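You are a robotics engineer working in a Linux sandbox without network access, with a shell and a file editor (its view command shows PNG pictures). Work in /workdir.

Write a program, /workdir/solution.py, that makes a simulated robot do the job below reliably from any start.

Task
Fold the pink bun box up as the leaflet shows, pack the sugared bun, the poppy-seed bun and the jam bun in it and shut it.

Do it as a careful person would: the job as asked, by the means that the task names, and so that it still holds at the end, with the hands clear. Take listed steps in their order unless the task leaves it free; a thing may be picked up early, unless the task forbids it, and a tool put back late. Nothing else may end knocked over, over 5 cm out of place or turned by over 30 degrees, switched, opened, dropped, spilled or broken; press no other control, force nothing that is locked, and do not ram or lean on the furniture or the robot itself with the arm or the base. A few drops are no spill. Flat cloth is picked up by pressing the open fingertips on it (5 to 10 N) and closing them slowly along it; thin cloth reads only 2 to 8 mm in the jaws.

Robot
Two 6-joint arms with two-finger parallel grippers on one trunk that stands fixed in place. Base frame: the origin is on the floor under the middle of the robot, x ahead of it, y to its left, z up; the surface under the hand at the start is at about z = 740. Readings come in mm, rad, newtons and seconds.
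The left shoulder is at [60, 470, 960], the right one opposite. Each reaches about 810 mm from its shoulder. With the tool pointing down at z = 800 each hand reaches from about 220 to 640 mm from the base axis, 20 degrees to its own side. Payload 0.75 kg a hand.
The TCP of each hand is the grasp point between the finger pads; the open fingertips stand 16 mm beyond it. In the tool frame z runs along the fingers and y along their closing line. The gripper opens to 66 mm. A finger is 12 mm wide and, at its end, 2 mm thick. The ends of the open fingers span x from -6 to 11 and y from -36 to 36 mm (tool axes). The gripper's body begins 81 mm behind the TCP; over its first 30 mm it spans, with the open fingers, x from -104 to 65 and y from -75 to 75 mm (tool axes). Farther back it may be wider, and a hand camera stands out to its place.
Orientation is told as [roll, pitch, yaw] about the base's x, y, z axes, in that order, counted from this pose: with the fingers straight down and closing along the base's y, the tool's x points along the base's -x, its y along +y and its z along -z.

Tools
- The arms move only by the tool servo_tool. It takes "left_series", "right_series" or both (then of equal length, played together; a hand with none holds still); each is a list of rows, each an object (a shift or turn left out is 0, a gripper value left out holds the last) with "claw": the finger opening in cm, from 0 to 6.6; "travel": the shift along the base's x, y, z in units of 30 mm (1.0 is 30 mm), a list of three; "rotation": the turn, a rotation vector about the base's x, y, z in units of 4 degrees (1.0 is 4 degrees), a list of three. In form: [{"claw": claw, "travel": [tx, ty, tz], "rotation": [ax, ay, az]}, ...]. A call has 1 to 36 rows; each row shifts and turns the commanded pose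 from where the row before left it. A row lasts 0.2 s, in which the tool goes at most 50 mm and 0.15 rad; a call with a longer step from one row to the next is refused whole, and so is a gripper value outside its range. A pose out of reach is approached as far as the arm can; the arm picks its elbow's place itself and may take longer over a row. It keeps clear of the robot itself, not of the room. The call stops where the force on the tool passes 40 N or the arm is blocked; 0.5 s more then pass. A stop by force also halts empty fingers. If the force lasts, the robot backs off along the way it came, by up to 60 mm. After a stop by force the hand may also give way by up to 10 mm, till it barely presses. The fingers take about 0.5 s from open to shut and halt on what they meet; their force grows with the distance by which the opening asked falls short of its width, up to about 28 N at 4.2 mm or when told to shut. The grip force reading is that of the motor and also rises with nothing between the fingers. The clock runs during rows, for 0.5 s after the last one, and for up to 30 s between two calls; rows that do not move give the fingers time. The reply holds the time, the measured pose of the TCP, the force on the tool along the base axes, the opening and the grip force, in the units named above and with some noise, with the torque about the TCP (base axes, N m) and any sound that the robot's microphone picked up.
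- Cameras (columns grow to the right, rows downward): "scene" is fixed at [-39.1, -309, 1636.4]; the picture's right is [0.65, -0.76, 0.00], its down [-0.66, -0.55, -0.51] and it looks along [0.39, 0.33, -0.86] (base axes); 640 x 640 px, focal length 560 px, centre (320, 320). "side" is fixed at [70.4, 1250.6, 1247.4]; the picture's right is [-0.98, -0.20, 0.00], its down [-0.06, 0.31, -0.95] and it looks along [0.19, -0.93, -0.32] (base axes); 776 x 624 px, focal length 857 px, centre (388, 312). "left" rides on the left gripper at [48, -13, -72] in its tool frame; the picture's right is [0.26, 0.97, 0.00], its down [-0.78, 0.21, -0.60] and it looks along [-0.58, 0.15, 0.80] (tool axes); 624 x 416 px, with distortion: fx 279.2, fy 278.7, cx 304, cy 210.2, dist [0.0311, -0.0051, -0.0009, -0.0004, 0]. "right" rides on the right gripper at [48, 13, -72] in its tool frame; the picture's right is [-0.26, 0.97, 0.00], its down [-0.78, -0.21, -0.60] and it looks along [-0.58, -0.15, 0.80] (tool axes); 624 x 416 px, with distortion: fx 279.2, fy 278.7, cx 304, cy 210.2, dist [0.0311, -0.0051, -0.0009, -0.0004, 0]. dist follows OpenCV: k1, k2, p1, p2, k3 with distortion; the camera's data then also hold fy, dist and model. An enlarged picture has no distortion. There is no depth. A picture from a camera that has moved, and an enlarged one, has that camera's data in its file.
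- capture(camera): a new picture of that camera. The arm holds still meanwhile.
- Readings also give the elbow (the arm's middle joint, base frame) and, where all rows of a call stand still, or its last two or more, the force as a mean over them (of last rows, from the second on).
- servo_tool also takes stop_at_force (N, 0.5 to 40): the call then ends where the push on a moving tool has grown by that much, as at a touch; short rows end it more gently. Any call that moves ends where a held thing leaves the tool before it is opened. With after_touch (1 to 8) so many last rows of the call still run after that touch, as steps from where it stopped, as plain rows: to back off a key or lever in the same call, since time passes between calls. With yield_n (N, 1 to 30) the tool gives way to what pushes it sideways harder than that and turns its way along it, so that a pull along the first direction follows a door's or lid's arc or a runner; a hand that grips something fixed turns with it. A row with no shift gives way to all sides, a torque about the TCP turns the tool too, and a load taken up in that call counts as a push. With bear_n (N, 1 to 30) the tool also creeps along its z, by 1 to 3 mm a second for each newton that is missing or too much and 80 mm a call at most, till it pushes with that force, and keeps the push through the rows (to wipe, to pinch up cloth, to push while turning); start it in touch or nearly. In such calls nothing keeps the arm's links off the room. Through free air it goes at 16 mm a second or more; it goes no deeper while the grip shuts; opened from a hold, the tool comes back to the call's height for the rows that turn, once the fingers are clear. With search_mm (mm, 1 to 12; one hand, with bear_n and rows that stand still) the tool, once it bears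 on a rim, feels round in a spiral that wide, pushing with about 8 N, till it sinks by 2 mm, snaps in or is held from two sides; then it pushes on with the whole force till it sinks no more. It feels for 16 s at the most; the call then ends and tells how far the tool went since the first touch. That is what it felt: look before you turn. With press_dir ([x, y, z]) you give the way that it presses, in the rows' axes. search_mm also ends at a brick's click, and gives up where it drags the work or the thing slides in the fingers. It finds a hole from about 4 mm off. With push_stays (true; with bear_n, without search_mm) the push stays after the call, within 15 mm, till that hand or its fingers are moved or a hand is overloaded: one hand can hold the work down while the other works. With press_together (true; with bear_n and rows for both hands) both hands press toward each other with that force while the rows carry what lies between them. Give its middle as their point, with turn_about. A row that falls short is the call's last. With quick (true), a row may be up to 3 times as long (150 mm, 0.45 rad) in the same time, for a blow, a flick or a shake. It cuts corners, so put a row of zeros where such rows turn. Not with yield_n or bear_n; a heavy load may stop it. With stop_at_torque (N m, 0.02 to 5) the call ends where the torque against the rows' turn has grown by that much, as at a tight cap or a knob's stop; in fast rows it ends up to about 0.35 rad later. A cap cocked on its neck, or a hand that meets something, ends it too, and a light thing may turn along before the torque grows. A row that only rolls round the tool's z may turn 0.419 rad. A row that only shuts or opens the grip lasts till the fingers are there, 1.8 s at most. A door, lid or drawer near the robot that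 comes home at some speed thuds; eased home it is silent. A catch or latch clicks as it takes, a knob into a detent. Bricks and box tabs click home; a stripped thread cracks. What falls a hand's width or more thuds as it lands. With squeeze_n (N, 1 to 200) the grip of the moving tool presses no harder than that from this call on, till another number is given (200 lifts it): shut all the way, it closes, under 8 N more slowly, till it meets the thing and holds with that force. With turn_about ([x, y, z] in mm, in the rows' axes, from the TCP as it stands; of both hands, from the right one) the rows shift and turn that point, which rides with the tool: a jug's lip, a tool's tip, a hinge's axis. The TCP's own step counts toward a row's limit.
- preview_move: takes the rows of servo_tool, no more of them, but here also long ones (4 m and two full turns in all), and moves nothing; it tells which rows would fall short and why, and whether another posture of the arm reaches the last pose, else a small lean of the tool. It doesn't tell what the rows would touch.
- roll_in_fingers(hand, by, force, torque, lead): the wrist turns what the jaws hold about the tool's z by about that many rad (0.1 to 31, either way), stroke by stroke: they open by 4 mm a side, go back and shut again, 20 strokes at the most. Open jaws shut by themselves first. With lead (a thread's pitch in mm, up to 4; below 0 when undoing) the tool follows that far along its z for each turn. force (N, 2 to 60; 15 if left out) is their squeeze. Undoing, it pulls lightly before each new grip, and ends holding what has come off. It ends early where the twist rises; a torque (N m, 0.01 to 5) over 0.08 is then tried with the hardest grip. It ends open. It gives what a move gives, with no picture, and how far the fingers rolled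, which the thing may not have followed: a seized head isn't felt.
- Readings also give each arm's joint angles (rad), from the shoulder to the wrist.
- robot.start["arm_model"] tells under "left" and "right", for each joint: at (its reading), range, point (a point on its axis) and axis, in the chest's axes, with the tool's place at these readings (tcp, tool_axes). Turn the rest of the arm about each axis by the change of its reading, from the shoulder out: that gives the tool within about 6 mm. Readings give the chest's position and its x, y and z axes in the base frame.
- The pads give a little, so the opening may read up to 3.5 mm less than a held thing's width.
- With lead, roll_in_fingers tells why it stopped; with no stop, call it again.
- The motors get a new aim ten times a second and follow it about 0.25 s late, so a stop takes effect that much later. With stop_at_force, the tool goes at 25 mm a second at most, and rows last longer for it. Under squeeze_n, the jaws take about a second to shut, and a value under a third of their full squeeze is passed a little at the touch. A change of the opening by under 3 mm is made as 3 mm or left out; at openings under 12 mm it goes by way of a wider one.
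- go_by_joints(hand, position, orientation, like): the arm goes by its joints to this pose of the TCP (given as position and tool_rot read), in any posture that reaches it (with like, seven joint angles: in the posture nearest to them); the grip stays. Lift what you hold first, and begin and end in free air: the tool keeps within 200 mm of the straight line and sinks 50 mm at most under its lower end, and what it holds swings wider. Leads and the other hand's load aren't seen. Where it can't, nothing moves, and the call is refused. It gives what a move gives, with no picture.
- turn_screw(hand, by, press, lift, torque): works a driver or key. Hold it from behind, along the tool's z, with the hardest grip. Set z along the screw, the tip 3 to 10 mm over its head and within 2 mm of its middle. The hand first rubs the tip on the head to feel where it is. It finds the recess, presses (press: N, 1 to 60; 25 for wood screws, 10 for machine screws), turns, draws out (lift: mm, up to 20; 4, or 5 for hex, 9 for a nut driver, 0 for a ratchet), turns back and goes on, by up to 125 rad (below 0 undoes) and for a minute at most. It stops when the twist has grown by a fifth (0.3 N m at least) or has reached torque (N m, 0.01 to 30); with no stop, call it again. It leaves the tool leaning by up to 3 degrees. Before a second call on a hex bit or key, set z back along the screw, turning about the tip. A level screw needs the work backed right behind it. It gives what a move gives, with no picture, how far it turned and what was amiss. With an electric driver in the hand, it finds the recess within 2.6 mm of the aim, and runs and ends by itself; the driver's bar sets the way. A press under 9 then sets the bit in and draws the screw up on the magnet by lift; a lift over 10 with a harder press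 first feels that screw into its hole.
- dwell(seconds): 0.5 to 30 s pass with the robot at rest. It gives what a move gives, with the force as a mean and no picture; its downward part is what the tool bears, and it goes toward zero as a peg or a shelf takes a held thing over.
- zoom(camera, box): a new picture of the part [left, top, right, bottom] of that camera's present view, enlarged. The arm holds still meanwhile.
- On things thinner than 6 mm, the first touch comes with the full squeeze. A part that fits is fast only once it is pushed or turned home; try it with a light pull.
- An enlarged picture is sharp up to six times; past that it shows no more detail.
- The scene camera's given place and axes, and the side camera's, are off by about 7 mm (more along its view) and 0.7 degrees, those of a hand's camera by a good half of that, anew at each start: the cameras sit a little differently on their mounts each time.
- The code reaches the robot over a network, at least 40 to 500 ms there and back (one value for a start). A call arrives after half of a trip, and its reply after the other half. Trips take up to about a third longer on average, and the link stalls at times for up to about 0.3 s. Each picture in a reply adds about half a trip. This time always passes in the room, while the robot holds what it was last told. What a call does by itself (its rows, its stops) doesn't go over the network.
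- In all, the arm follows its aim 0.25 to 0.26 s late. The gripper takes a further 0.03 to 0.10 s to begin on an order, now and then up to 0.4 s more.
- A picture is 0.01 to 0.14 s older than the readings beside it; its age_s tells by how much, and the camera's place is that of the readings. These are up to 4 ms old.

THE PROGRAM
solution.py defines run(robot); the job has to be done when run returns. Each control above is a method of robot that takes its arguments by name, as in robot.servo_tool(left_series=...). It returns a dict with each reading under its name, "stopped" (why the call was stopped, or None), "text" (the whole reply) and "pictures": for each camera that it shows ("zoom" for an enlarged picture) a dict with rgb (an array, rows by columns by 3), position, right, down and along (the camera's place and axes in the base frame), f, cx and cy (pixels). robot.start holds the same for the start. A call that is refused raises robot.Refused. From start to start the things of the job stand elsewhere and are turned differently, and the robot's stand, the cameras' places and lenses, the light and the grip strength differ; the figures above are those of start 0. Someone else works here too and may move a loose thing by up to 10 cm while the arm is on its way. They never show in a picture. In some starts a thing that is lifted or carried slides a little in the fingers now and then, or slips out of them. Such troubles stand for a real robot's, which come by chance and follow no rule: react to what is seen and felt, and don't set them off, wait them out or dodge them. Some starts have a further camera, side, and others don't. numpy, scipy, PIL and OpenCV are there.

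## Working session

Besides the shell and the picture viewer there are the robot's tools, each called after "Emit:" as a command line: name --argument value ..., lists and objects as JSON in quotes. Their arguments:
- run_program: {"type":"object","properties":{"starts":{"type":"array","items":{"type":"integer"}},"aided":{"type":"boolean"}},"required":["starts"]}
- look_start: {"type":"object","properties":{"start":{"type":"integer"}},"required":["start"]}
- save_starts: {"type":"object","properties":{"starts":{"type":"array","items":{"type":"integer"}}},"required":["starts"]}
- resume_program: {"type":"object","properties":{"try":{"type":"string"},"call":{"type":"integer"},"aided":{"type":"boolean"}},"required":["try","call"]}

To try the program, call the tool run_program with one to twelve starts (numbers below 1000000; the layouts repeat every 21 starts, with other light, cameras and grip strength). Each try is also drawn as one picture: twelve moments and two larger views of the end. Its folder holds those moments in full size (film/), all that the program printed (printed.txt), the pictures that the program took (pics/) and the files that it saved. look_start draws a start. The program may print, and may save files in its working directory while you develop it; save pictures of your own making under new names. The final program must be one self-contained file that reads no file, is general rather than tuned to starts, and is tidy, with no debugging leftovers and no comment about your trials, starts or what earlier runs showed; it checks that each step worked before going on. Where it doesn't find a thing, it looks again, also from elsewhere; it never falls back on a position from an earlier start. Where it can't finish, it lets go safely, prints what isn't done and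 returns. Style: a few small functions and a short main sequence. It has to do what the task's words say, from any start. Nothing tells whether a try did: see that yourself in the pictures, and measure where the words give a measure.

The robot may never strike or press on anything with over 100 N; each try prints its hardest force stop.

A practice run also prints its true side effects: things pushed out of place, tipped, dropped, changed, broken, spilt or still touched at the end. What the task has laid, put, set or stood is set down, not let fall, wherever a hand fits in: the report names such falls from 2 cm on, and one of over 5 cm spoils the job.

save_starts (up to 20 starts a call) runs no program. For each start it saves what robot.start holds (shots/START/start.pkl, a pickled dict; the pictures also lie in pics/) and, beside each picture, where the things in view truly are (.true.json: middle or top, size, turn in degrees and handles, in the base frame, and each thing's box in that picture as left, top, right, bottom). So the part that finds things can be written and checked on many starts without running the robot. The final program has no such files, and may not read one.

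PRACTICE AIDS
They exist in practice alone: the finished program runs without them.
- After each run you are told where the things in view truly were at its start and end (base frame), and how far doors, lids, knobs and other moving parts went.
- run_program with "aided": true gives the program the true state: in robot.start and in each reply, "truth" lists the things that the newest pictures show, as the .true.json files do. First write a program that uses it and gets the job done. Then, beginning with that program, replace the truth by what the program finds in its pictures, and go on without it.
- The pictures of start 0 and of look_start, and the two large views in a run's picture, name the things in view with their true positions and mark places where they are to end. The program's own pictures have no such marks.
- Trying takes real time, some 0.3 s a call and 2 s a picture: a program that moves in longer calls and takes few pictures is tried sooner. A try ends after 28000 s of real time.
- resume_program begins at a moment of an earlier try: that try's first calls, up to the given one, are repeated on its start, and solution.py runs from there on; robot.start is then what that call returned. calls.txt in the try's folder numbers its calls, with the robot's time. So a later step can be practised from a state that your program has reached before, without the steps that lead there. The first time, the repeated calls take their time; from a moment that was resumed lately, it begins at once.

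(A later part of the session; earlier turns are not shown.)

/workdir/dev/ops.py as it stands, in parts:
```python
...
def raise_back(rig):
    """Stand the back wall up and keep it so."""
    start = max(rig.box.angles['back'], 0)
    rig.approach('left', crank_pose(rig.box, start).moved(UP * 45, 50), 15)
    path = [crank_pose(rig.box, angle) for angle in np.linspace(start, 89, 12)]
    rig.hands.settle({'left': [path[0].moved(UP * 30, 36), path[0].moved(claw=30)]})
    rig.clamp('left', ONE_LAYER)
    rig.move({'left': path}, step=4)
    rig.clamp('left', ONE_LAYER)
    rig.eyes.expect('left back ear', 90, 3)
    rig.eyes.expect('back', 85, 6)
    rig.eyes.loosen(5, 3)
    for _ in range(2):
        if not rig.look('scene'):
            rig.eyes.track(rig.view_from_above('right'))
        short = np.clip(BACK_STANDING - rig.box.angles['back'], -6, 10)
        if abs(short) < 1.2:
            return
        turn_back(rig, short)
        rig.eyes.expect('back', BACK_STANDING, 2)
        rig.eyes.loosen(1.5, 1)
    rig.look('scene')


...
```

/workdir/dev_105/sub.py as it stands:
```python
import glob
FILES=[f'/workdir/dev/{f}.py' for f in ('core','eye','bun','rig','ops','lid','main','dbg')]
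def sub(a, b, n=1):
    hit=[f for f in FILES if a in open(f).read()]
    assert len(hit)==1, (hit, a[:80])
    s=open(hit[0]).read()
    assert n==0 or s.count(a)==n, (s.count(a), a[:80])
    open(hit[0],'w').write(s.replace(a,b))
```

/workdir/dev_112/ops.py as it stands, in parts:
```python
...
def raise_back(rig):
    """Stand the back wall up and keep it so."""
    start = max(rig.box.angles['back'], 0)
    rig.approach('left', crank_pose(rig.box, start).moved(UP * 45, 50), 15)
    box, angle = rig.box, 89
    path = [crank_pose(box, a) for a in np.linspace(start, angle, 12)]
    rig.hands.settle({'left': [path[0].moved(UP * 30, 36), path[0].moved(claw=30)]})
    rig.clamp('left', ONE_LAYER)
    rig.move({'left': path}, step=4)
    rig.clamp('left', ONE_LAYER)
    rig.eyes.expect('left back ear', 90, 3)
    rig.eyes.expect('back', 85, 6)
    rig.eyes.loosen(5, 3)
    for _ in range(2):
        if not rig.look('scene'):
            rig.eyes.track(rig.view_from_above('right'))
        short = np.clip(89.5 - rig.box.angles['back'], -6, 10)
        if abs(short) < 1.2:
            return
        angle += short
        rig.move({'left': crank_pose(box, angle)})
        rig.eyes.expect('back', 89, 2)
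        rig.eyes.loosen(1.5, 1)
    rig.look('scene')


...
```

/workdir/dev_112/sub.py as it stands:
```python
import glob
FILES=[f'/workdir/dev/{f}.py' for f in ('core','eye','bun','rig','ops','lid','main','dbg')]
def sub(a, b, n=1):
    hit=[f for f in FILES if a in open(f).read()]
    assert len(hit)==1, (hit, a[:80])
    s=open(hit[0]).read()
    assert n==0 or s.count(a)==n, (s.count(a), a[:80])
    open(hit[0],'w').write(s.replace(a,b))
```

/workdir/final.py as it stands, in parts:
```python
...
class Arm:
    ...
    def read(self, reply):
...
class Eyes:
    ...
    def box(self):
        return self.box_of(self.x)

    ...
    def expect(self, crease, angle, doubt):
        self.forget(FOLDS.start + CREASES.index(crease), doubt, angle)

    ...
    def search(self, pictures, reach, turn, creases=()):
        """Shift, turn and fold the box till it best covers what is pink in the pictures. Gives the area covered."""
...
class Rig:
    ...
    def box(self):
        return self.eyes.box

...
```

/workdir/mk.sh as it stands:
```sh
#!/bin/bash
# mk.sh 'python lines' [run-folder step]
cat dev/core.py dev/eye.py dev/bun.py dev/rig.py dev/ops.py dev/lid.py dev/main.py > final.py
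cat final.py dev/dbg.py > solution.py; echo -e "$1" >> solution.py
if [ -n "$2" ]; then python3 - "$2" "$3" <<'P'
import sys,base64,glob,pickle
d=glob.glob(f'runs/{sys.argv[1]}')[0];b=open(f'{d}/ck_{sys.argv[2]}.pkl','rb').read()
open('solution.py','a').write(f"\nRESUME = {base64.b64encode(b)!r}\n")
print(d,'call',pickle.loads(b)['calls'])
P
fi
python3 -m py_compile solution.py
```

```bash
cd /workdir; cp dev_112/ops.py dev/ops.py; python3 - <<'E'
exec(open('/workdir/dev/sub.py').read())
sub('''    """Stand the back wall up and keep it so."""''','''    """Stand the back wall up and keep it so: just short of upright, where the lid's wing lets the side wall pass."""''')
sub('''np.clip(89.5 - rig.box.angles['back'], -6, 10)''','''np.clip(87.5 - rig.box.angles['back'], -6, 10)''')
sub('''rig.eyes.expect('back', 89, 2)''','''rig.eyes.expect('back', 87.5, 2)''')
E
diff dev_112/ops.py dev/ops.py; X=zzz W=200 ./tr.sh 113_start264 44 75; grep -n "TEXT" runs/113_start264/log.txt | head
```

```text
140c140
<     """Stand the back wall up and keep it so."""
---
>     """Stand the back wall up and keep it so: just short of upright, where the lid's wing lets the side wall pass."""
155c155
<         short = np.clip(89.5 - rig.box.angles['back'], -6, 10)
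---
>         short = np.clip(87.5 - rig.box.angles['back'], -6, 10)
160c160
<         rig.eyes.expect('back', 89, 2)
---
>         rig.eyes.expect('back', 87.5, 2)
 47 settle<travel<travel l tip[31 40 61] off[1 2 -2] F[0 -1 0] w14.1 | [281 60 741] 34 t0 
 48 settle<travel<travel l tip[30 38 63] off[0 0 0] F[1 0 -1] w14.1 | [281 60 741] 34 t0 
 49 look<locate<approach<drag left True 106 / 170 s63 err[0 -1 0] 
 52 settle<travel<travel r tip[31 -122 61] off[1 0 -2] F[6 2 0] w14.5 | [281 60 741] 34 t0 
 53 settle<travel<travel r tip[29 -122 61] off[-1 0 -2] F[1 0 -1] w14.5 | [281 60 741] 34 t0 
 54 settle<travel<travel r tip[30 -122 63] off[0 0 0] F[-1 0 -1] w14.5 | [281 60 741] 34 t0 
 55 look<locate<approach<drag right True 100 / 100 s0 err[0 -1 0] 
 56 settle<drag<arrange l tip[32 2 10] off[2 2 -1] F[0 0 0] w14.1 r tip[28 -84 10] off[-2 0 0] F[-1 -1 0] w14.5 | [281 60 741] 34 t0 
 TEXT 117.2 left hand out of reach, approached as far as the arm can: row 1 (row 1: the arm can't take that pose from this posture; short by 5.0 mm and 0.017 rad)
 TROUBLE 57 move<settle<drag an arm cannot go where it has to | [281 60 741] 34 t0 
 60 let_go<park<withdraw l tip[29 47 87] off[-2 -2 0] F[0 -3 0] w14.1 | [281 60 741] 34 t0 
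 61 rise<station<park l tip[30 49 86] off[-1 0 -1] F[1 1 0] w65.9 | [281 60 741] 34 t0 
 63 rise<station<park l tip[181 289 280] off[0 0 0] F[0 2 -1] w65.9 | [281 60 741] 34 t0 
 65 let_go<park<withdraw r tip[31 -135 79] off[1 -2 -7] F[1 0 0] w14.5 | [281 60 741] 34 t0 
 66 rise<station<park r tip[31 -135 79] off[1 -2 -6] F[3 0 -1] w65.9 | [281 60 741] 34 t0 
 68 rise<station<park r tip[-267 -374 280] off[0 1 0] F[-3 0 -2] w65.9 | [281 60 741] 34 t0 
 73 rise<station<park l tip[76 95 259] off[1 1 -1] F[0 -2 0] w65.9 | [281 60 741] 34 t0 
 75 rise<station<park l tip[181 289 280] off[-1 0 0] F[-1 1 0] w65.9 | [281 60 741] 34 t0 
3:  TEXT 117.2 left hand out of reach, approached as far as the arm can: row 1 (row 1: the arm can't take that pose from this posture; short by 5.0 mm and 0.017 rad)
13:  TEXT 1293.3 heard: click, click
```

```bash
cd /workdir; cat dev/bun.py dev/lid.py
```

```text
BUN_RADIUS, BUN_HEIGHT, PLATTER = 25.5, 24, 10
BUN_CELL = 1.5
BUN_GRID = np.moveaxis(np.mgrid[180:760:BUN_CELL, -560:240:BUN_CELL, 0:1][..., 0], 0, -1)
NEIGHBOURS = (np.mgrid[-26:27, -26:27].T @ [1, 1j]).T * BUN_CELL


def ring(inner, outer):
    weights = np.clip(np.minimum(abs(NEIGHBOURS) - inner, outer - abs(NEIGHBOURS)) / BUN_CELL + 0.5, 0, 1)
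    return weights / weights.sum()


class Platter:
    """The oblong platter, as told by the row of buns on it."""

    def __init__(self, buns):
        self.middle = np.mean(buns, 0)
        along = np.linalg.svd(buns - self.middle)[2][0]
        self.along = along * np.sign(along[0])
        self.across = np.cross(UP, self.along)

    def gap(self, points):
        """How far the nearest of the points lies outside its edge; below zero if one lies within."""
        return (np.abs((points - self.middle) @ np.c_[self.along, self.across]) - (130, 52)).max(-1).min()


class Plan:
    """A picture laid out over the table, to find buns that stand at a given height. Each map has a value for each cell."""

    def __init__(self, picture, view, floor):
        self.picture, self.view, self.floor = picture, view, floor
        cast = np.median(picture.yellow[(picture.grey > 90) & (picture.pink < 0.1)])
        self.tan = np.clip((picture.yellow - cast - 0.05) / 0.12, 0, 1)

    def laid_out(self, image, height):
        """The image as it lies on a level above the floor, and where that level is seen."""
        points = BUN_GRID + UP * (self.floor + height)
        pixels = self.picture.project(points, self.view).astype(np.float32)
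        seen = cv2.remap(self.picture.dark, pixels, None, cv2.INTER_NEAREST, borderValue=1) == 0
        seen &= (points - self.view[0]) @ self.view[1][:, 2] > 30
        return cv2.remap(np.float32(image), pixels, None, cv2.INTER_LINEAR), np.float32(seen)

    @staticmethod
    def ring_mean(image, seen, *radii):
        """The mean of what is seen on a ring round each cell, and how much of that ring is seen."""
        total, part = (cv2.filter2D(each, -1, ring(*radii), borderType=cv2.BORDER_CONSTANT) for each in (image * seen, seen))
        return total / np.maximum(part, 0.05), part

    def rims(self):
        """From afar, a bun shows a tan rim with nothing tan round it."""
        crust, seen = self.laid_out(self.tan, BUN_HEIGHT / 2)
        rim = self.ring_mean(crust, seen, BUN_RADIUS - 3.5, BUN_RADIUS)[0]
        crust = self.laid_out(self.tan, 5)[0] * self.laid_out(self.tan, BUN_HEIGHT - 5)[0]
        close = self.ring_mean(crust, seen, BUN_RADIUS + 0.5, BUN_RADIUS + 5.5)[0]
        beyond, part = self.ring_mean(crust, seen, BUN_RADIUS + 6, BUN_RADIUS + 11)
        return np.maximum(rim - close - beyond * 2.5, 0) * np.clip(part * 3 - 1.3, 0, 1)

    def circles(self):
        """From close above, a bun shows a round outline."""
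        image, seen = self.laid_out(np.log(cv2.GaussianBlur(self.picture.colour, (0, 0), 1) + 20), BUN_HEIGHT / 2 + 3)
        slope = cv2.Sobel(image, -1, 0, 1) + 1j * cv2.Sobel(image, -1, 1, 0)
        edge = (slope ** 2).sum(2) / ((abs(slope) ** 2).sum(2) + 0.06) * seen
        circle = ring(BUN_RADIUS - 2, BUN_RADIUS + 2.5) * np.exp(2j * np.angle(NEIGHBOURS))
        return cv2.filter2D(edge.real, -1, circle.real) + cv2.filter2D(edge.imag, -1, circle.imag)

    def tops(self):
        """The buns differ by their tops: white, brown, or with a red spot."""
        brown = self.ring_mean(*self.laid_out(self.tan, BUN_HEIGHT - 1), 12, 17)[0]
        red = self.ring_mean(*self.laid_out((self.picture.pink > 0.5) & (self.tan < 0.5), BUN_HEIGHT - 1), -2, 15)[0]
        jam = np.minimum(red / 0.2, 1)
        return {'sugared': np.clip(2 - 5 * brown, 0, 2) * (1 - jam), 'poppy-seed': brown * (1 - jam), 'jam': jam}

    def best(self, fit):
        return BUN_GRID[np.unravel_index(fit.argmax(), fit.shape)] + UP * (self.floor + BUN_HEIGHT / 2)


# ---------------------------------------------------------------- packing

# Each bun's place in the box, with the hand's pitch and its lean away from the nearer side wall.
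BUN_PLACES = {'sugared': (15, 56, 18, 16), 'poppy-seed': (15, -56, 18, -15), 'jam': (-3, 0, 12, 3)}
BUN_DEPTH = 6


def find_buns(rig, wanted):
    """Look over the table from one place after another until the wanted buns have been seen."""
    found = {}
    for tip in LOOKOUTS['right']:
        rig.station('right', vec(*tip))
        for camera in ('right', 'scene'):
            picture = rig.eyes.shoot(camera)
            plan = Plan(picture, rig.eyes.view(picture), TABLE + PLATTER)
            rims = plan.rims()
            for kind, top in plan.tops().items():
                if (rims * top).max() > 0.4:
                    found.setdefault(kind, plan.best(rims * top))
            if all(kind in found for kind in wanted):
                return found
    raise Trouble('a bun is not to be seen')


def see_bun(rig, kind, centre):
    """Where the bun is, seen from close above, or None if it is not about there."""
    picture = rig.eyes.shoot('right')
    plan = Plan(picture, rig.eyes.view(picture), centre[2] - BUN_HEIGHT / 2)
    fit = plan.circles() * (plan.tops()[kind] > 0.3) * (np.linalg.norm(BUN_GRID[..., :2] - centre[:2], axis=2) < 30)
    return plan.best(fit) if fit.max() > 0.5 else None


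def bun_pose(centre, ahead, pitch, lean=0):
    R = aim(between(between(-UP, np.cross(UP, ahead), lean), ahead, pitch), -ahead)
    return Pose(centre + R[:, 2] * BUN_DEPTH, R, 66)


def bun_route(box, kind, grasp):
    """From a grasp, low over the table and round the lid's wing, to the bun's place in the box."""
    u, v, pitch, lean = BUN_PLACES[kind]
    tilt = np.hypot(lean, pitch - np.degrees(np.arccos(-grasp.R[2, 2])))
    down = bun_pose(box.at(u, v, CARD + BUN_HEIGHT / 2 + 1 + 18 * sind(tilt)), vec(1, 0, 0), pitch, lean)
    lifted = grasp.moved(UP * 12).drawn_back(28)
    aside = lifted.moved((0, min(0, box.origin[1] - 250 - lifted.tip[1]), 0))
    over = [Pose(tip, down.R) for tip in (box.origin + (25, -250, 50), box.origin + (-8, -175, 88), box.at(u - 16, v, 88))]
    route = [grasp.moved(UP * 12), lifted, aside, *over, down.drawn_back(50), down.drawn_back(14), down]
    return [pose.moved(claw=0) for pose in route]


def draw_packing_place_in(rig, kind):
    """Shift the place of the box toward the right arm as far as that needs it to reach a bun's place well."""
    for _ in range(10):
        route = bun_route(Box(rig.packing_place, rig.box.angles), kind, Pose(READY['right'], DOWNWARD))
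        if rig.arms['right'].posture(route[4:], 10) is not None:
            return
        rig.packing_place = rig.packing_place - (1.5, 3, 0)


def route_into_box(rig, kind, grasp):
    """The part of a bun's route that leads over the wall and down into the box as it stands."""
    route = bun_route(rig.box, kind, grasp)[4:]
    if rig.arms['right'].posture(route, 1) is None:
        raise Trouble('the right hand cannot reach into the box')
    return route


def choose_grasp(rig, kind, buns):
    """Where the box has to stand, and the hand's heading and pitch, for the most room round a bun."""
    rim = np.array([between(vec(24, 0, 0), vec(0, 24, 0), angle) + UP * 6 for angle in range(0, 360, 20)])
    others = [centre + rim for other, centre in buns.items() if other != kind]
    box, options = Box(rig.packing_place, rig.box.angles), []
    for shift in (0, 130):
        walls = box.surface() + vec(0, shift, 0)
        for yaw, pitch in product(range(-70, 36, 15), (5, 12, 18, 25, 32, 38)):
            grasp = bun_pose(buns[kind], about(UP, yaw)[:, 0], pitch)
            path = [grasp, *bun_route(box, kind, grasp)]
            near = [grasp, grasp.drawn_back(80), *(path[2].toward(path[3], part) for part in (0, 0.3, 0.6))]
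            room = min(min(pose.clearance(walls) - 6, pose.clearance(np.vstack([walls, *others])), 10) for pose in near)
            merit = room - abs(pitch - BUN_PLACES[kind][2]) / 5 - abs(yaw - 10) / 40 - shift / 40
            options.append((merit, path, box.place + (0, shift, 0), (about(UP, yaw)[:, 0], pitch)))
    options.sort(key=lambda option: -option[0])
    return options[rig.first_in_reach('right', (option[1] for option in options))][2:]


def set_down(rig, pose):
    """Lower the bun until it stands, open the fingers a little and draw them out."""
    arm = rig.arms['right']
    rig.move({'right': pose}, step=3)
    rig.hands.grip('right', min(arm.width + 10, 66))
    rig.move({'right': [arm.goal.drawn_back(25), arm.goal.drawn_back(70).moved(UP * 15)]}, step=10)


def deliver(rig, kind, grasp):
    """Carry the gripped bun into the box; if the box is not as it should be, take it back."""
    way = bun_route(Box(rig.packing_place, rig.box.angles), kind, grasp)[:4]
    rig.move({'right': way}, step=15, turn=5)
    try:
        arrange(rig, carry, rig.packing_place, (10, 10, 5))
        way += route_into_box(rig, kind, grasp)[:2]
        rig.move({'right': way[4:]}, step=15, turn=5)
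        rig.locate('right')
        route = route_into_box(rig, kind, grasp)
    except Trouble:
        rig.move({'right': way[::-1]}, step=15, turn=5)
        set_down(rig, grasp.moved(claw=0))
        raise
    rig.hands.settle({'right': route[1:-1]}, step=10)
    set_down(rig, route[-1])


def pack_bun(rig, kind):
    buns, arm = find_buns(rig, [kind]), rig.arms['right']
    if (np.abs((buns[kind] - rig.box.origin) @ rig.box.R)[:2] < (40, 90)).all():
        return
    if rig.platter.gap(buns[kind]) > 15:
        buns[kind] -= UP * PLATTER
    draw_packing_place_in(rig, kind)
    place, hand = choose_grasp(rig, kind, buns)
    arrange(rig, carry, place, (8, 8, 4))
    grasp = bun_pose(buns[kind], *hand)
    rig.travel('right', grasp.drawn_back(50).moved(UP * 10), 20, bun_route(Box(rig.packing_place, rig.box.angles), kind, grasp))
    centre = see_bun(rig, kind, buns[kind])
    if centre is None:
        raise Trouble(f'the {kind} bun was moved')
    grasp = bun_pose(centre, *hand)
    rig.hands.settle({'right': [grasp.drawn_back(35), grasp]}, step=10)
    rig.hands.grip('right', 0, 3.5)
    rig.hands.wait(1)
    if arm.width < 38:
        raise Trouble(f'the {kind} bun is not in the fingers')
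    deliver(rig, kind, grasp)
    rig.move({'right': arm.goal.moved(claw=66)})
    packed = see_bun(rig, kind, rig.box.at(*BUN_PLACES[kind][:2], CARD + BUN_HEIGHT / 2))
    rig.move({'right': Pose(rig.box.at(-18, -190, 110), arm.goal.R)}, step=35)
    if packed is None:
        raise Trouble(f'the {kind} bun is not in the box')


# ---------------------------------------------------------------- shutting

LID_BACK, LID_TILT = -6, 52
# The lid's and the tuck's angles while the tuck is led in behind the front wall.
TUCK_IN = [(LID_TILT, angle) for angle in (*range(0, 114, 14), 118)] + [(56, 118), (60, 118), (64, 116), (68, 112)]


def wing_path(box, side):
    out, lid = box.v * SIDES[side], box.turns[NAMES.index('lid')]
    hinge = box.on('lid', 115.4 + 70, 98 * SIDES[side])
    return roll_path(hinge, out, lid[:, 2], between(-lid[:, 0], -out, 80), lid[:, 0], 42)


def lid_clamp(box, side, angle, along=70, across=70, off=2):
    """The jaws have the lid between them, coming from one side."""
    box = box.folded({'lid': angle})
    return Pose(box.on('lid', 115.4 + along, across * SIDES[side], off), wing_path(box, side)[0].R, 0)


def roll_wing(rig, side):
    rig.look(side)
    path = wing_path(rig.box, side)
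    rig.hands.settle({side: path[0]})
    rig.move({side: path[1:]}, step=10)


def take_right_wing(rig, lid, push):
    """Lay the right wing against the lid and keep both in the jaws."""
    path = wing_path(rig.box, 'right')
    rig.travel('right', path[0].drawn_back(45), 20, path + [lid_clamp(rig.box, 'right', angle) for angle in (0, 30, 60)])
    roll_wing(rig, 'right')
    rig.clamp('right', LID_AND_WING)
    rig.move({'right': lid_clamp(rig.box, 'right', lid).moved(push=-UP * push)})
    rig.eyes.expect('right wing', 172, 2)


def fold_wings(rig):
    """Each hand steadies the lid while the other folds a wing. The right hand keeps its hold."""
    def steady(angle):
        return lid_clamp(rig.box, 'left', angle, 92, 84, 0)

    rig.approach('left', steady(rig.box.angles['lid']).drawn_back(85).moved(claw=50), 20, wing_path(rig.box, 'left'))
    rig.hands.settle({'left': steady(rig.box.angles['lid']).moved(claw=40)})
    rig.clamp('left', ONE_LAYER)
    rig.move({'left': [steady(LID_BACK), steady(LID_BACK).moved(push=-UP * 6)]}, step=5)
    rig.eyes.expect('lid', LID_BACK, 3)
    take_right_wing(rig, LID_BACK, 6)
    rig.let_go('left', 40, 85)
    rig.hands.settle({'left': wing_path(rig.box, 'left')[0].drawn_back(45)}, step=12)
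    roll_wing(rig, 'left')
    rig.hands.wait(4)
    goal, box = rig.arms['left'].goal, rig.box
    rig.move({'left': [goal.moved(-box.u * 15, 50), *(goal.moved(box.v * far - box.u * 24, 66) for far in (20, 90))]}, step=10)
    rig.check('left', 'left wing')


def tuck_pose(box, lid, tuck, gap=0):
    """The shut fingers touch the tuck's outer face."""
    box, R = box.folded({'lid': lid, 'tuck': tuck}), aim(between(-UP, box.u, 11), -box.u)
    normal = -box.turns[NAMES.index('tuck')][:, 2]
    return Pose(box.on('tuck', 220 + 38, -10, -CARD / 2 - gap - 4.9 * abs(normal @ R[:, 0])), R, 0, -normal * tuck / 50)


def lead_tuck_in(rig):
    """The right hand brings the lid down while the left bends the tuck in behind the front wall and takes the lid over."""
    box = rig.box
    rig.station('left', READY['left'])
    rig.move({'right': [lid_clamp(box, 'right', angle) for angle in np.linspace(box.angles['lid'], LID_TILT, 5)]}, step=8, turn=4)
    rig.eyes.expect('lid', LID_TILT - 1, 3)
    rig.eyes.expect('back', 91, 1)
    rig.eyes.loosen(6, 3)
    rig.approach('left', tuck_pose(box, LID_TILT, 0, 25).moved(UP * 20), 20, [tuck_pose(box, *row) for row in TUCK_IN])
    box = rig.box
    for lid, tuck in TUCK_IN:
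        pose = tuck_pose(box, lid, tuck)
        rig.move({'left': pose, 'right': lid_clamp(box, 'right', lid).moved(push=-pose.push)}, step=8, turn=4)
        if rig.arms['left'].lag() > 16:
            raise Trouble('the tuck does not bend in')
    rig.move({'left': [pose.moved(-box.u * 15), pose.moved(UP * 60 - box.u * 25), lid_press(box, lid, 50)],
              'right': rig.arms['right'].goal.moved()}, step=12)
    rig.eyes.expect('lid', lid - 1, 3)
    rig.eyes.expect('tuck', 105, 5)
    rig.eyes.loosen(8, 4)
    rig.locate('left')
    rig.move({'left': lid_press(rig.box, rig.box.angles['lid'], 1)}, step=8)
    rig.hands.grip('right', 12)
    rig.move({'right': rig.arms['right'].goal.drawn_back(90)}, step=8)


def lid_press(box, lid, gap=0, push=0):
    box, R = box.folded({'lid': lid}), aim(between(-UP, box.u, 11), -box.u)
    return Pose(box.on('lid', 115.4 + 88, 0, -CARD / 2 - gap), R, 0, -UP * push)


def press_lid(rig):
    """The left hand presses the lid shut."""
    box = rig.box
    for lid, push in ((72, 0), (78, 1), (84, 2), (89, 3), (90, 5), (90, 8)):
        rig.move({'left': lid_press(box, lid, 0, push)}, step=4)
        if rig.arms['left'].lag() > 16:
            raise Trouble('the lid does not go down')
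    rig.hands.wait(10)
    rig.move({'left': [lid_press(box, 90, 5), lid_press(box, 90, 80), lid_press(box, 90, 90).moved(claw=66)]}, step=10)
    rig.hands.wait(5)
    for crease in ('tuck', 'left wing', 'right wing'):
        rig.eyes.expect(crease, 92, 1)
    rig.eyes.loosen(4, 2)
    rig.check('left', 'lid')
```

```bash
cd /workdir; ./mk.sh ''; cp final.py solution.py; cp final.py final_114.py; python3 - <<'E'
import ast,re,collections
src=open('/workdir/solution.py').read(); T=ast.parse(src)
words=collections.Counter(re.findall(r'[A-Za-z_]\w*',src))
names=set()
for n in ast.walk(T):
    if isinstance(n,(ast.FunctionDef,ast.ClassDef)): names.add(n.name)
    if isinstance(n,ast.Name) and isinstance(n.ctx,ast.Store): names.add(n.id)
    if isinstance(n,ast.Attribute) and isinstance(n.ctx,ast.Store): names.add(n.attr)
    if isinstance(n,ast.alias): names.add(n.asname or n.name)
print('once:',[n for n in names if words[n]<2])
for f in ast.walk(T):
    if isinstance(f,ast.FunctionDef):
        st={n.id for n in ast.walk(f) if isinstance(n,ast.Name) and isinstance(n.ctx,ast.Store)}|{a.arg for a in f.args.args}
        ld={n.id for n in ast.walk(f) if isinstance(n,ast.Name) and isinstance(n.ctx,ast.Load)}
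        u=st-ld-{'_','self'}
        if u: print(f.name,u)
print(len(src.split('\n')),max(map(len,src.split('\n'))))
print([l for l in src.split('\n') if re.search(r'open\(|print\(|truth|pickle|start \d|trial|debug',l)])
E
head -12 solution.py
```

```text
once: ['run']
1789 135
["            print(f'Stopped: {rig.troubles[-1]}. Not done: ' + ', '.join(text for text, *_ in job[index:]) + '.')", "    print('The box is folded, packed and shut.')"]
import gc
from functools import partial
from itertools import product

import cv2
import numpy as np
from scipy.ndimage import map_coordinates
from scipy.optimize import differential_evolution
from scipy.spatial.transform import Rotation

# Lengths are in mm, forces in N; angles are in degrees except for joints and rotation vectors.
```

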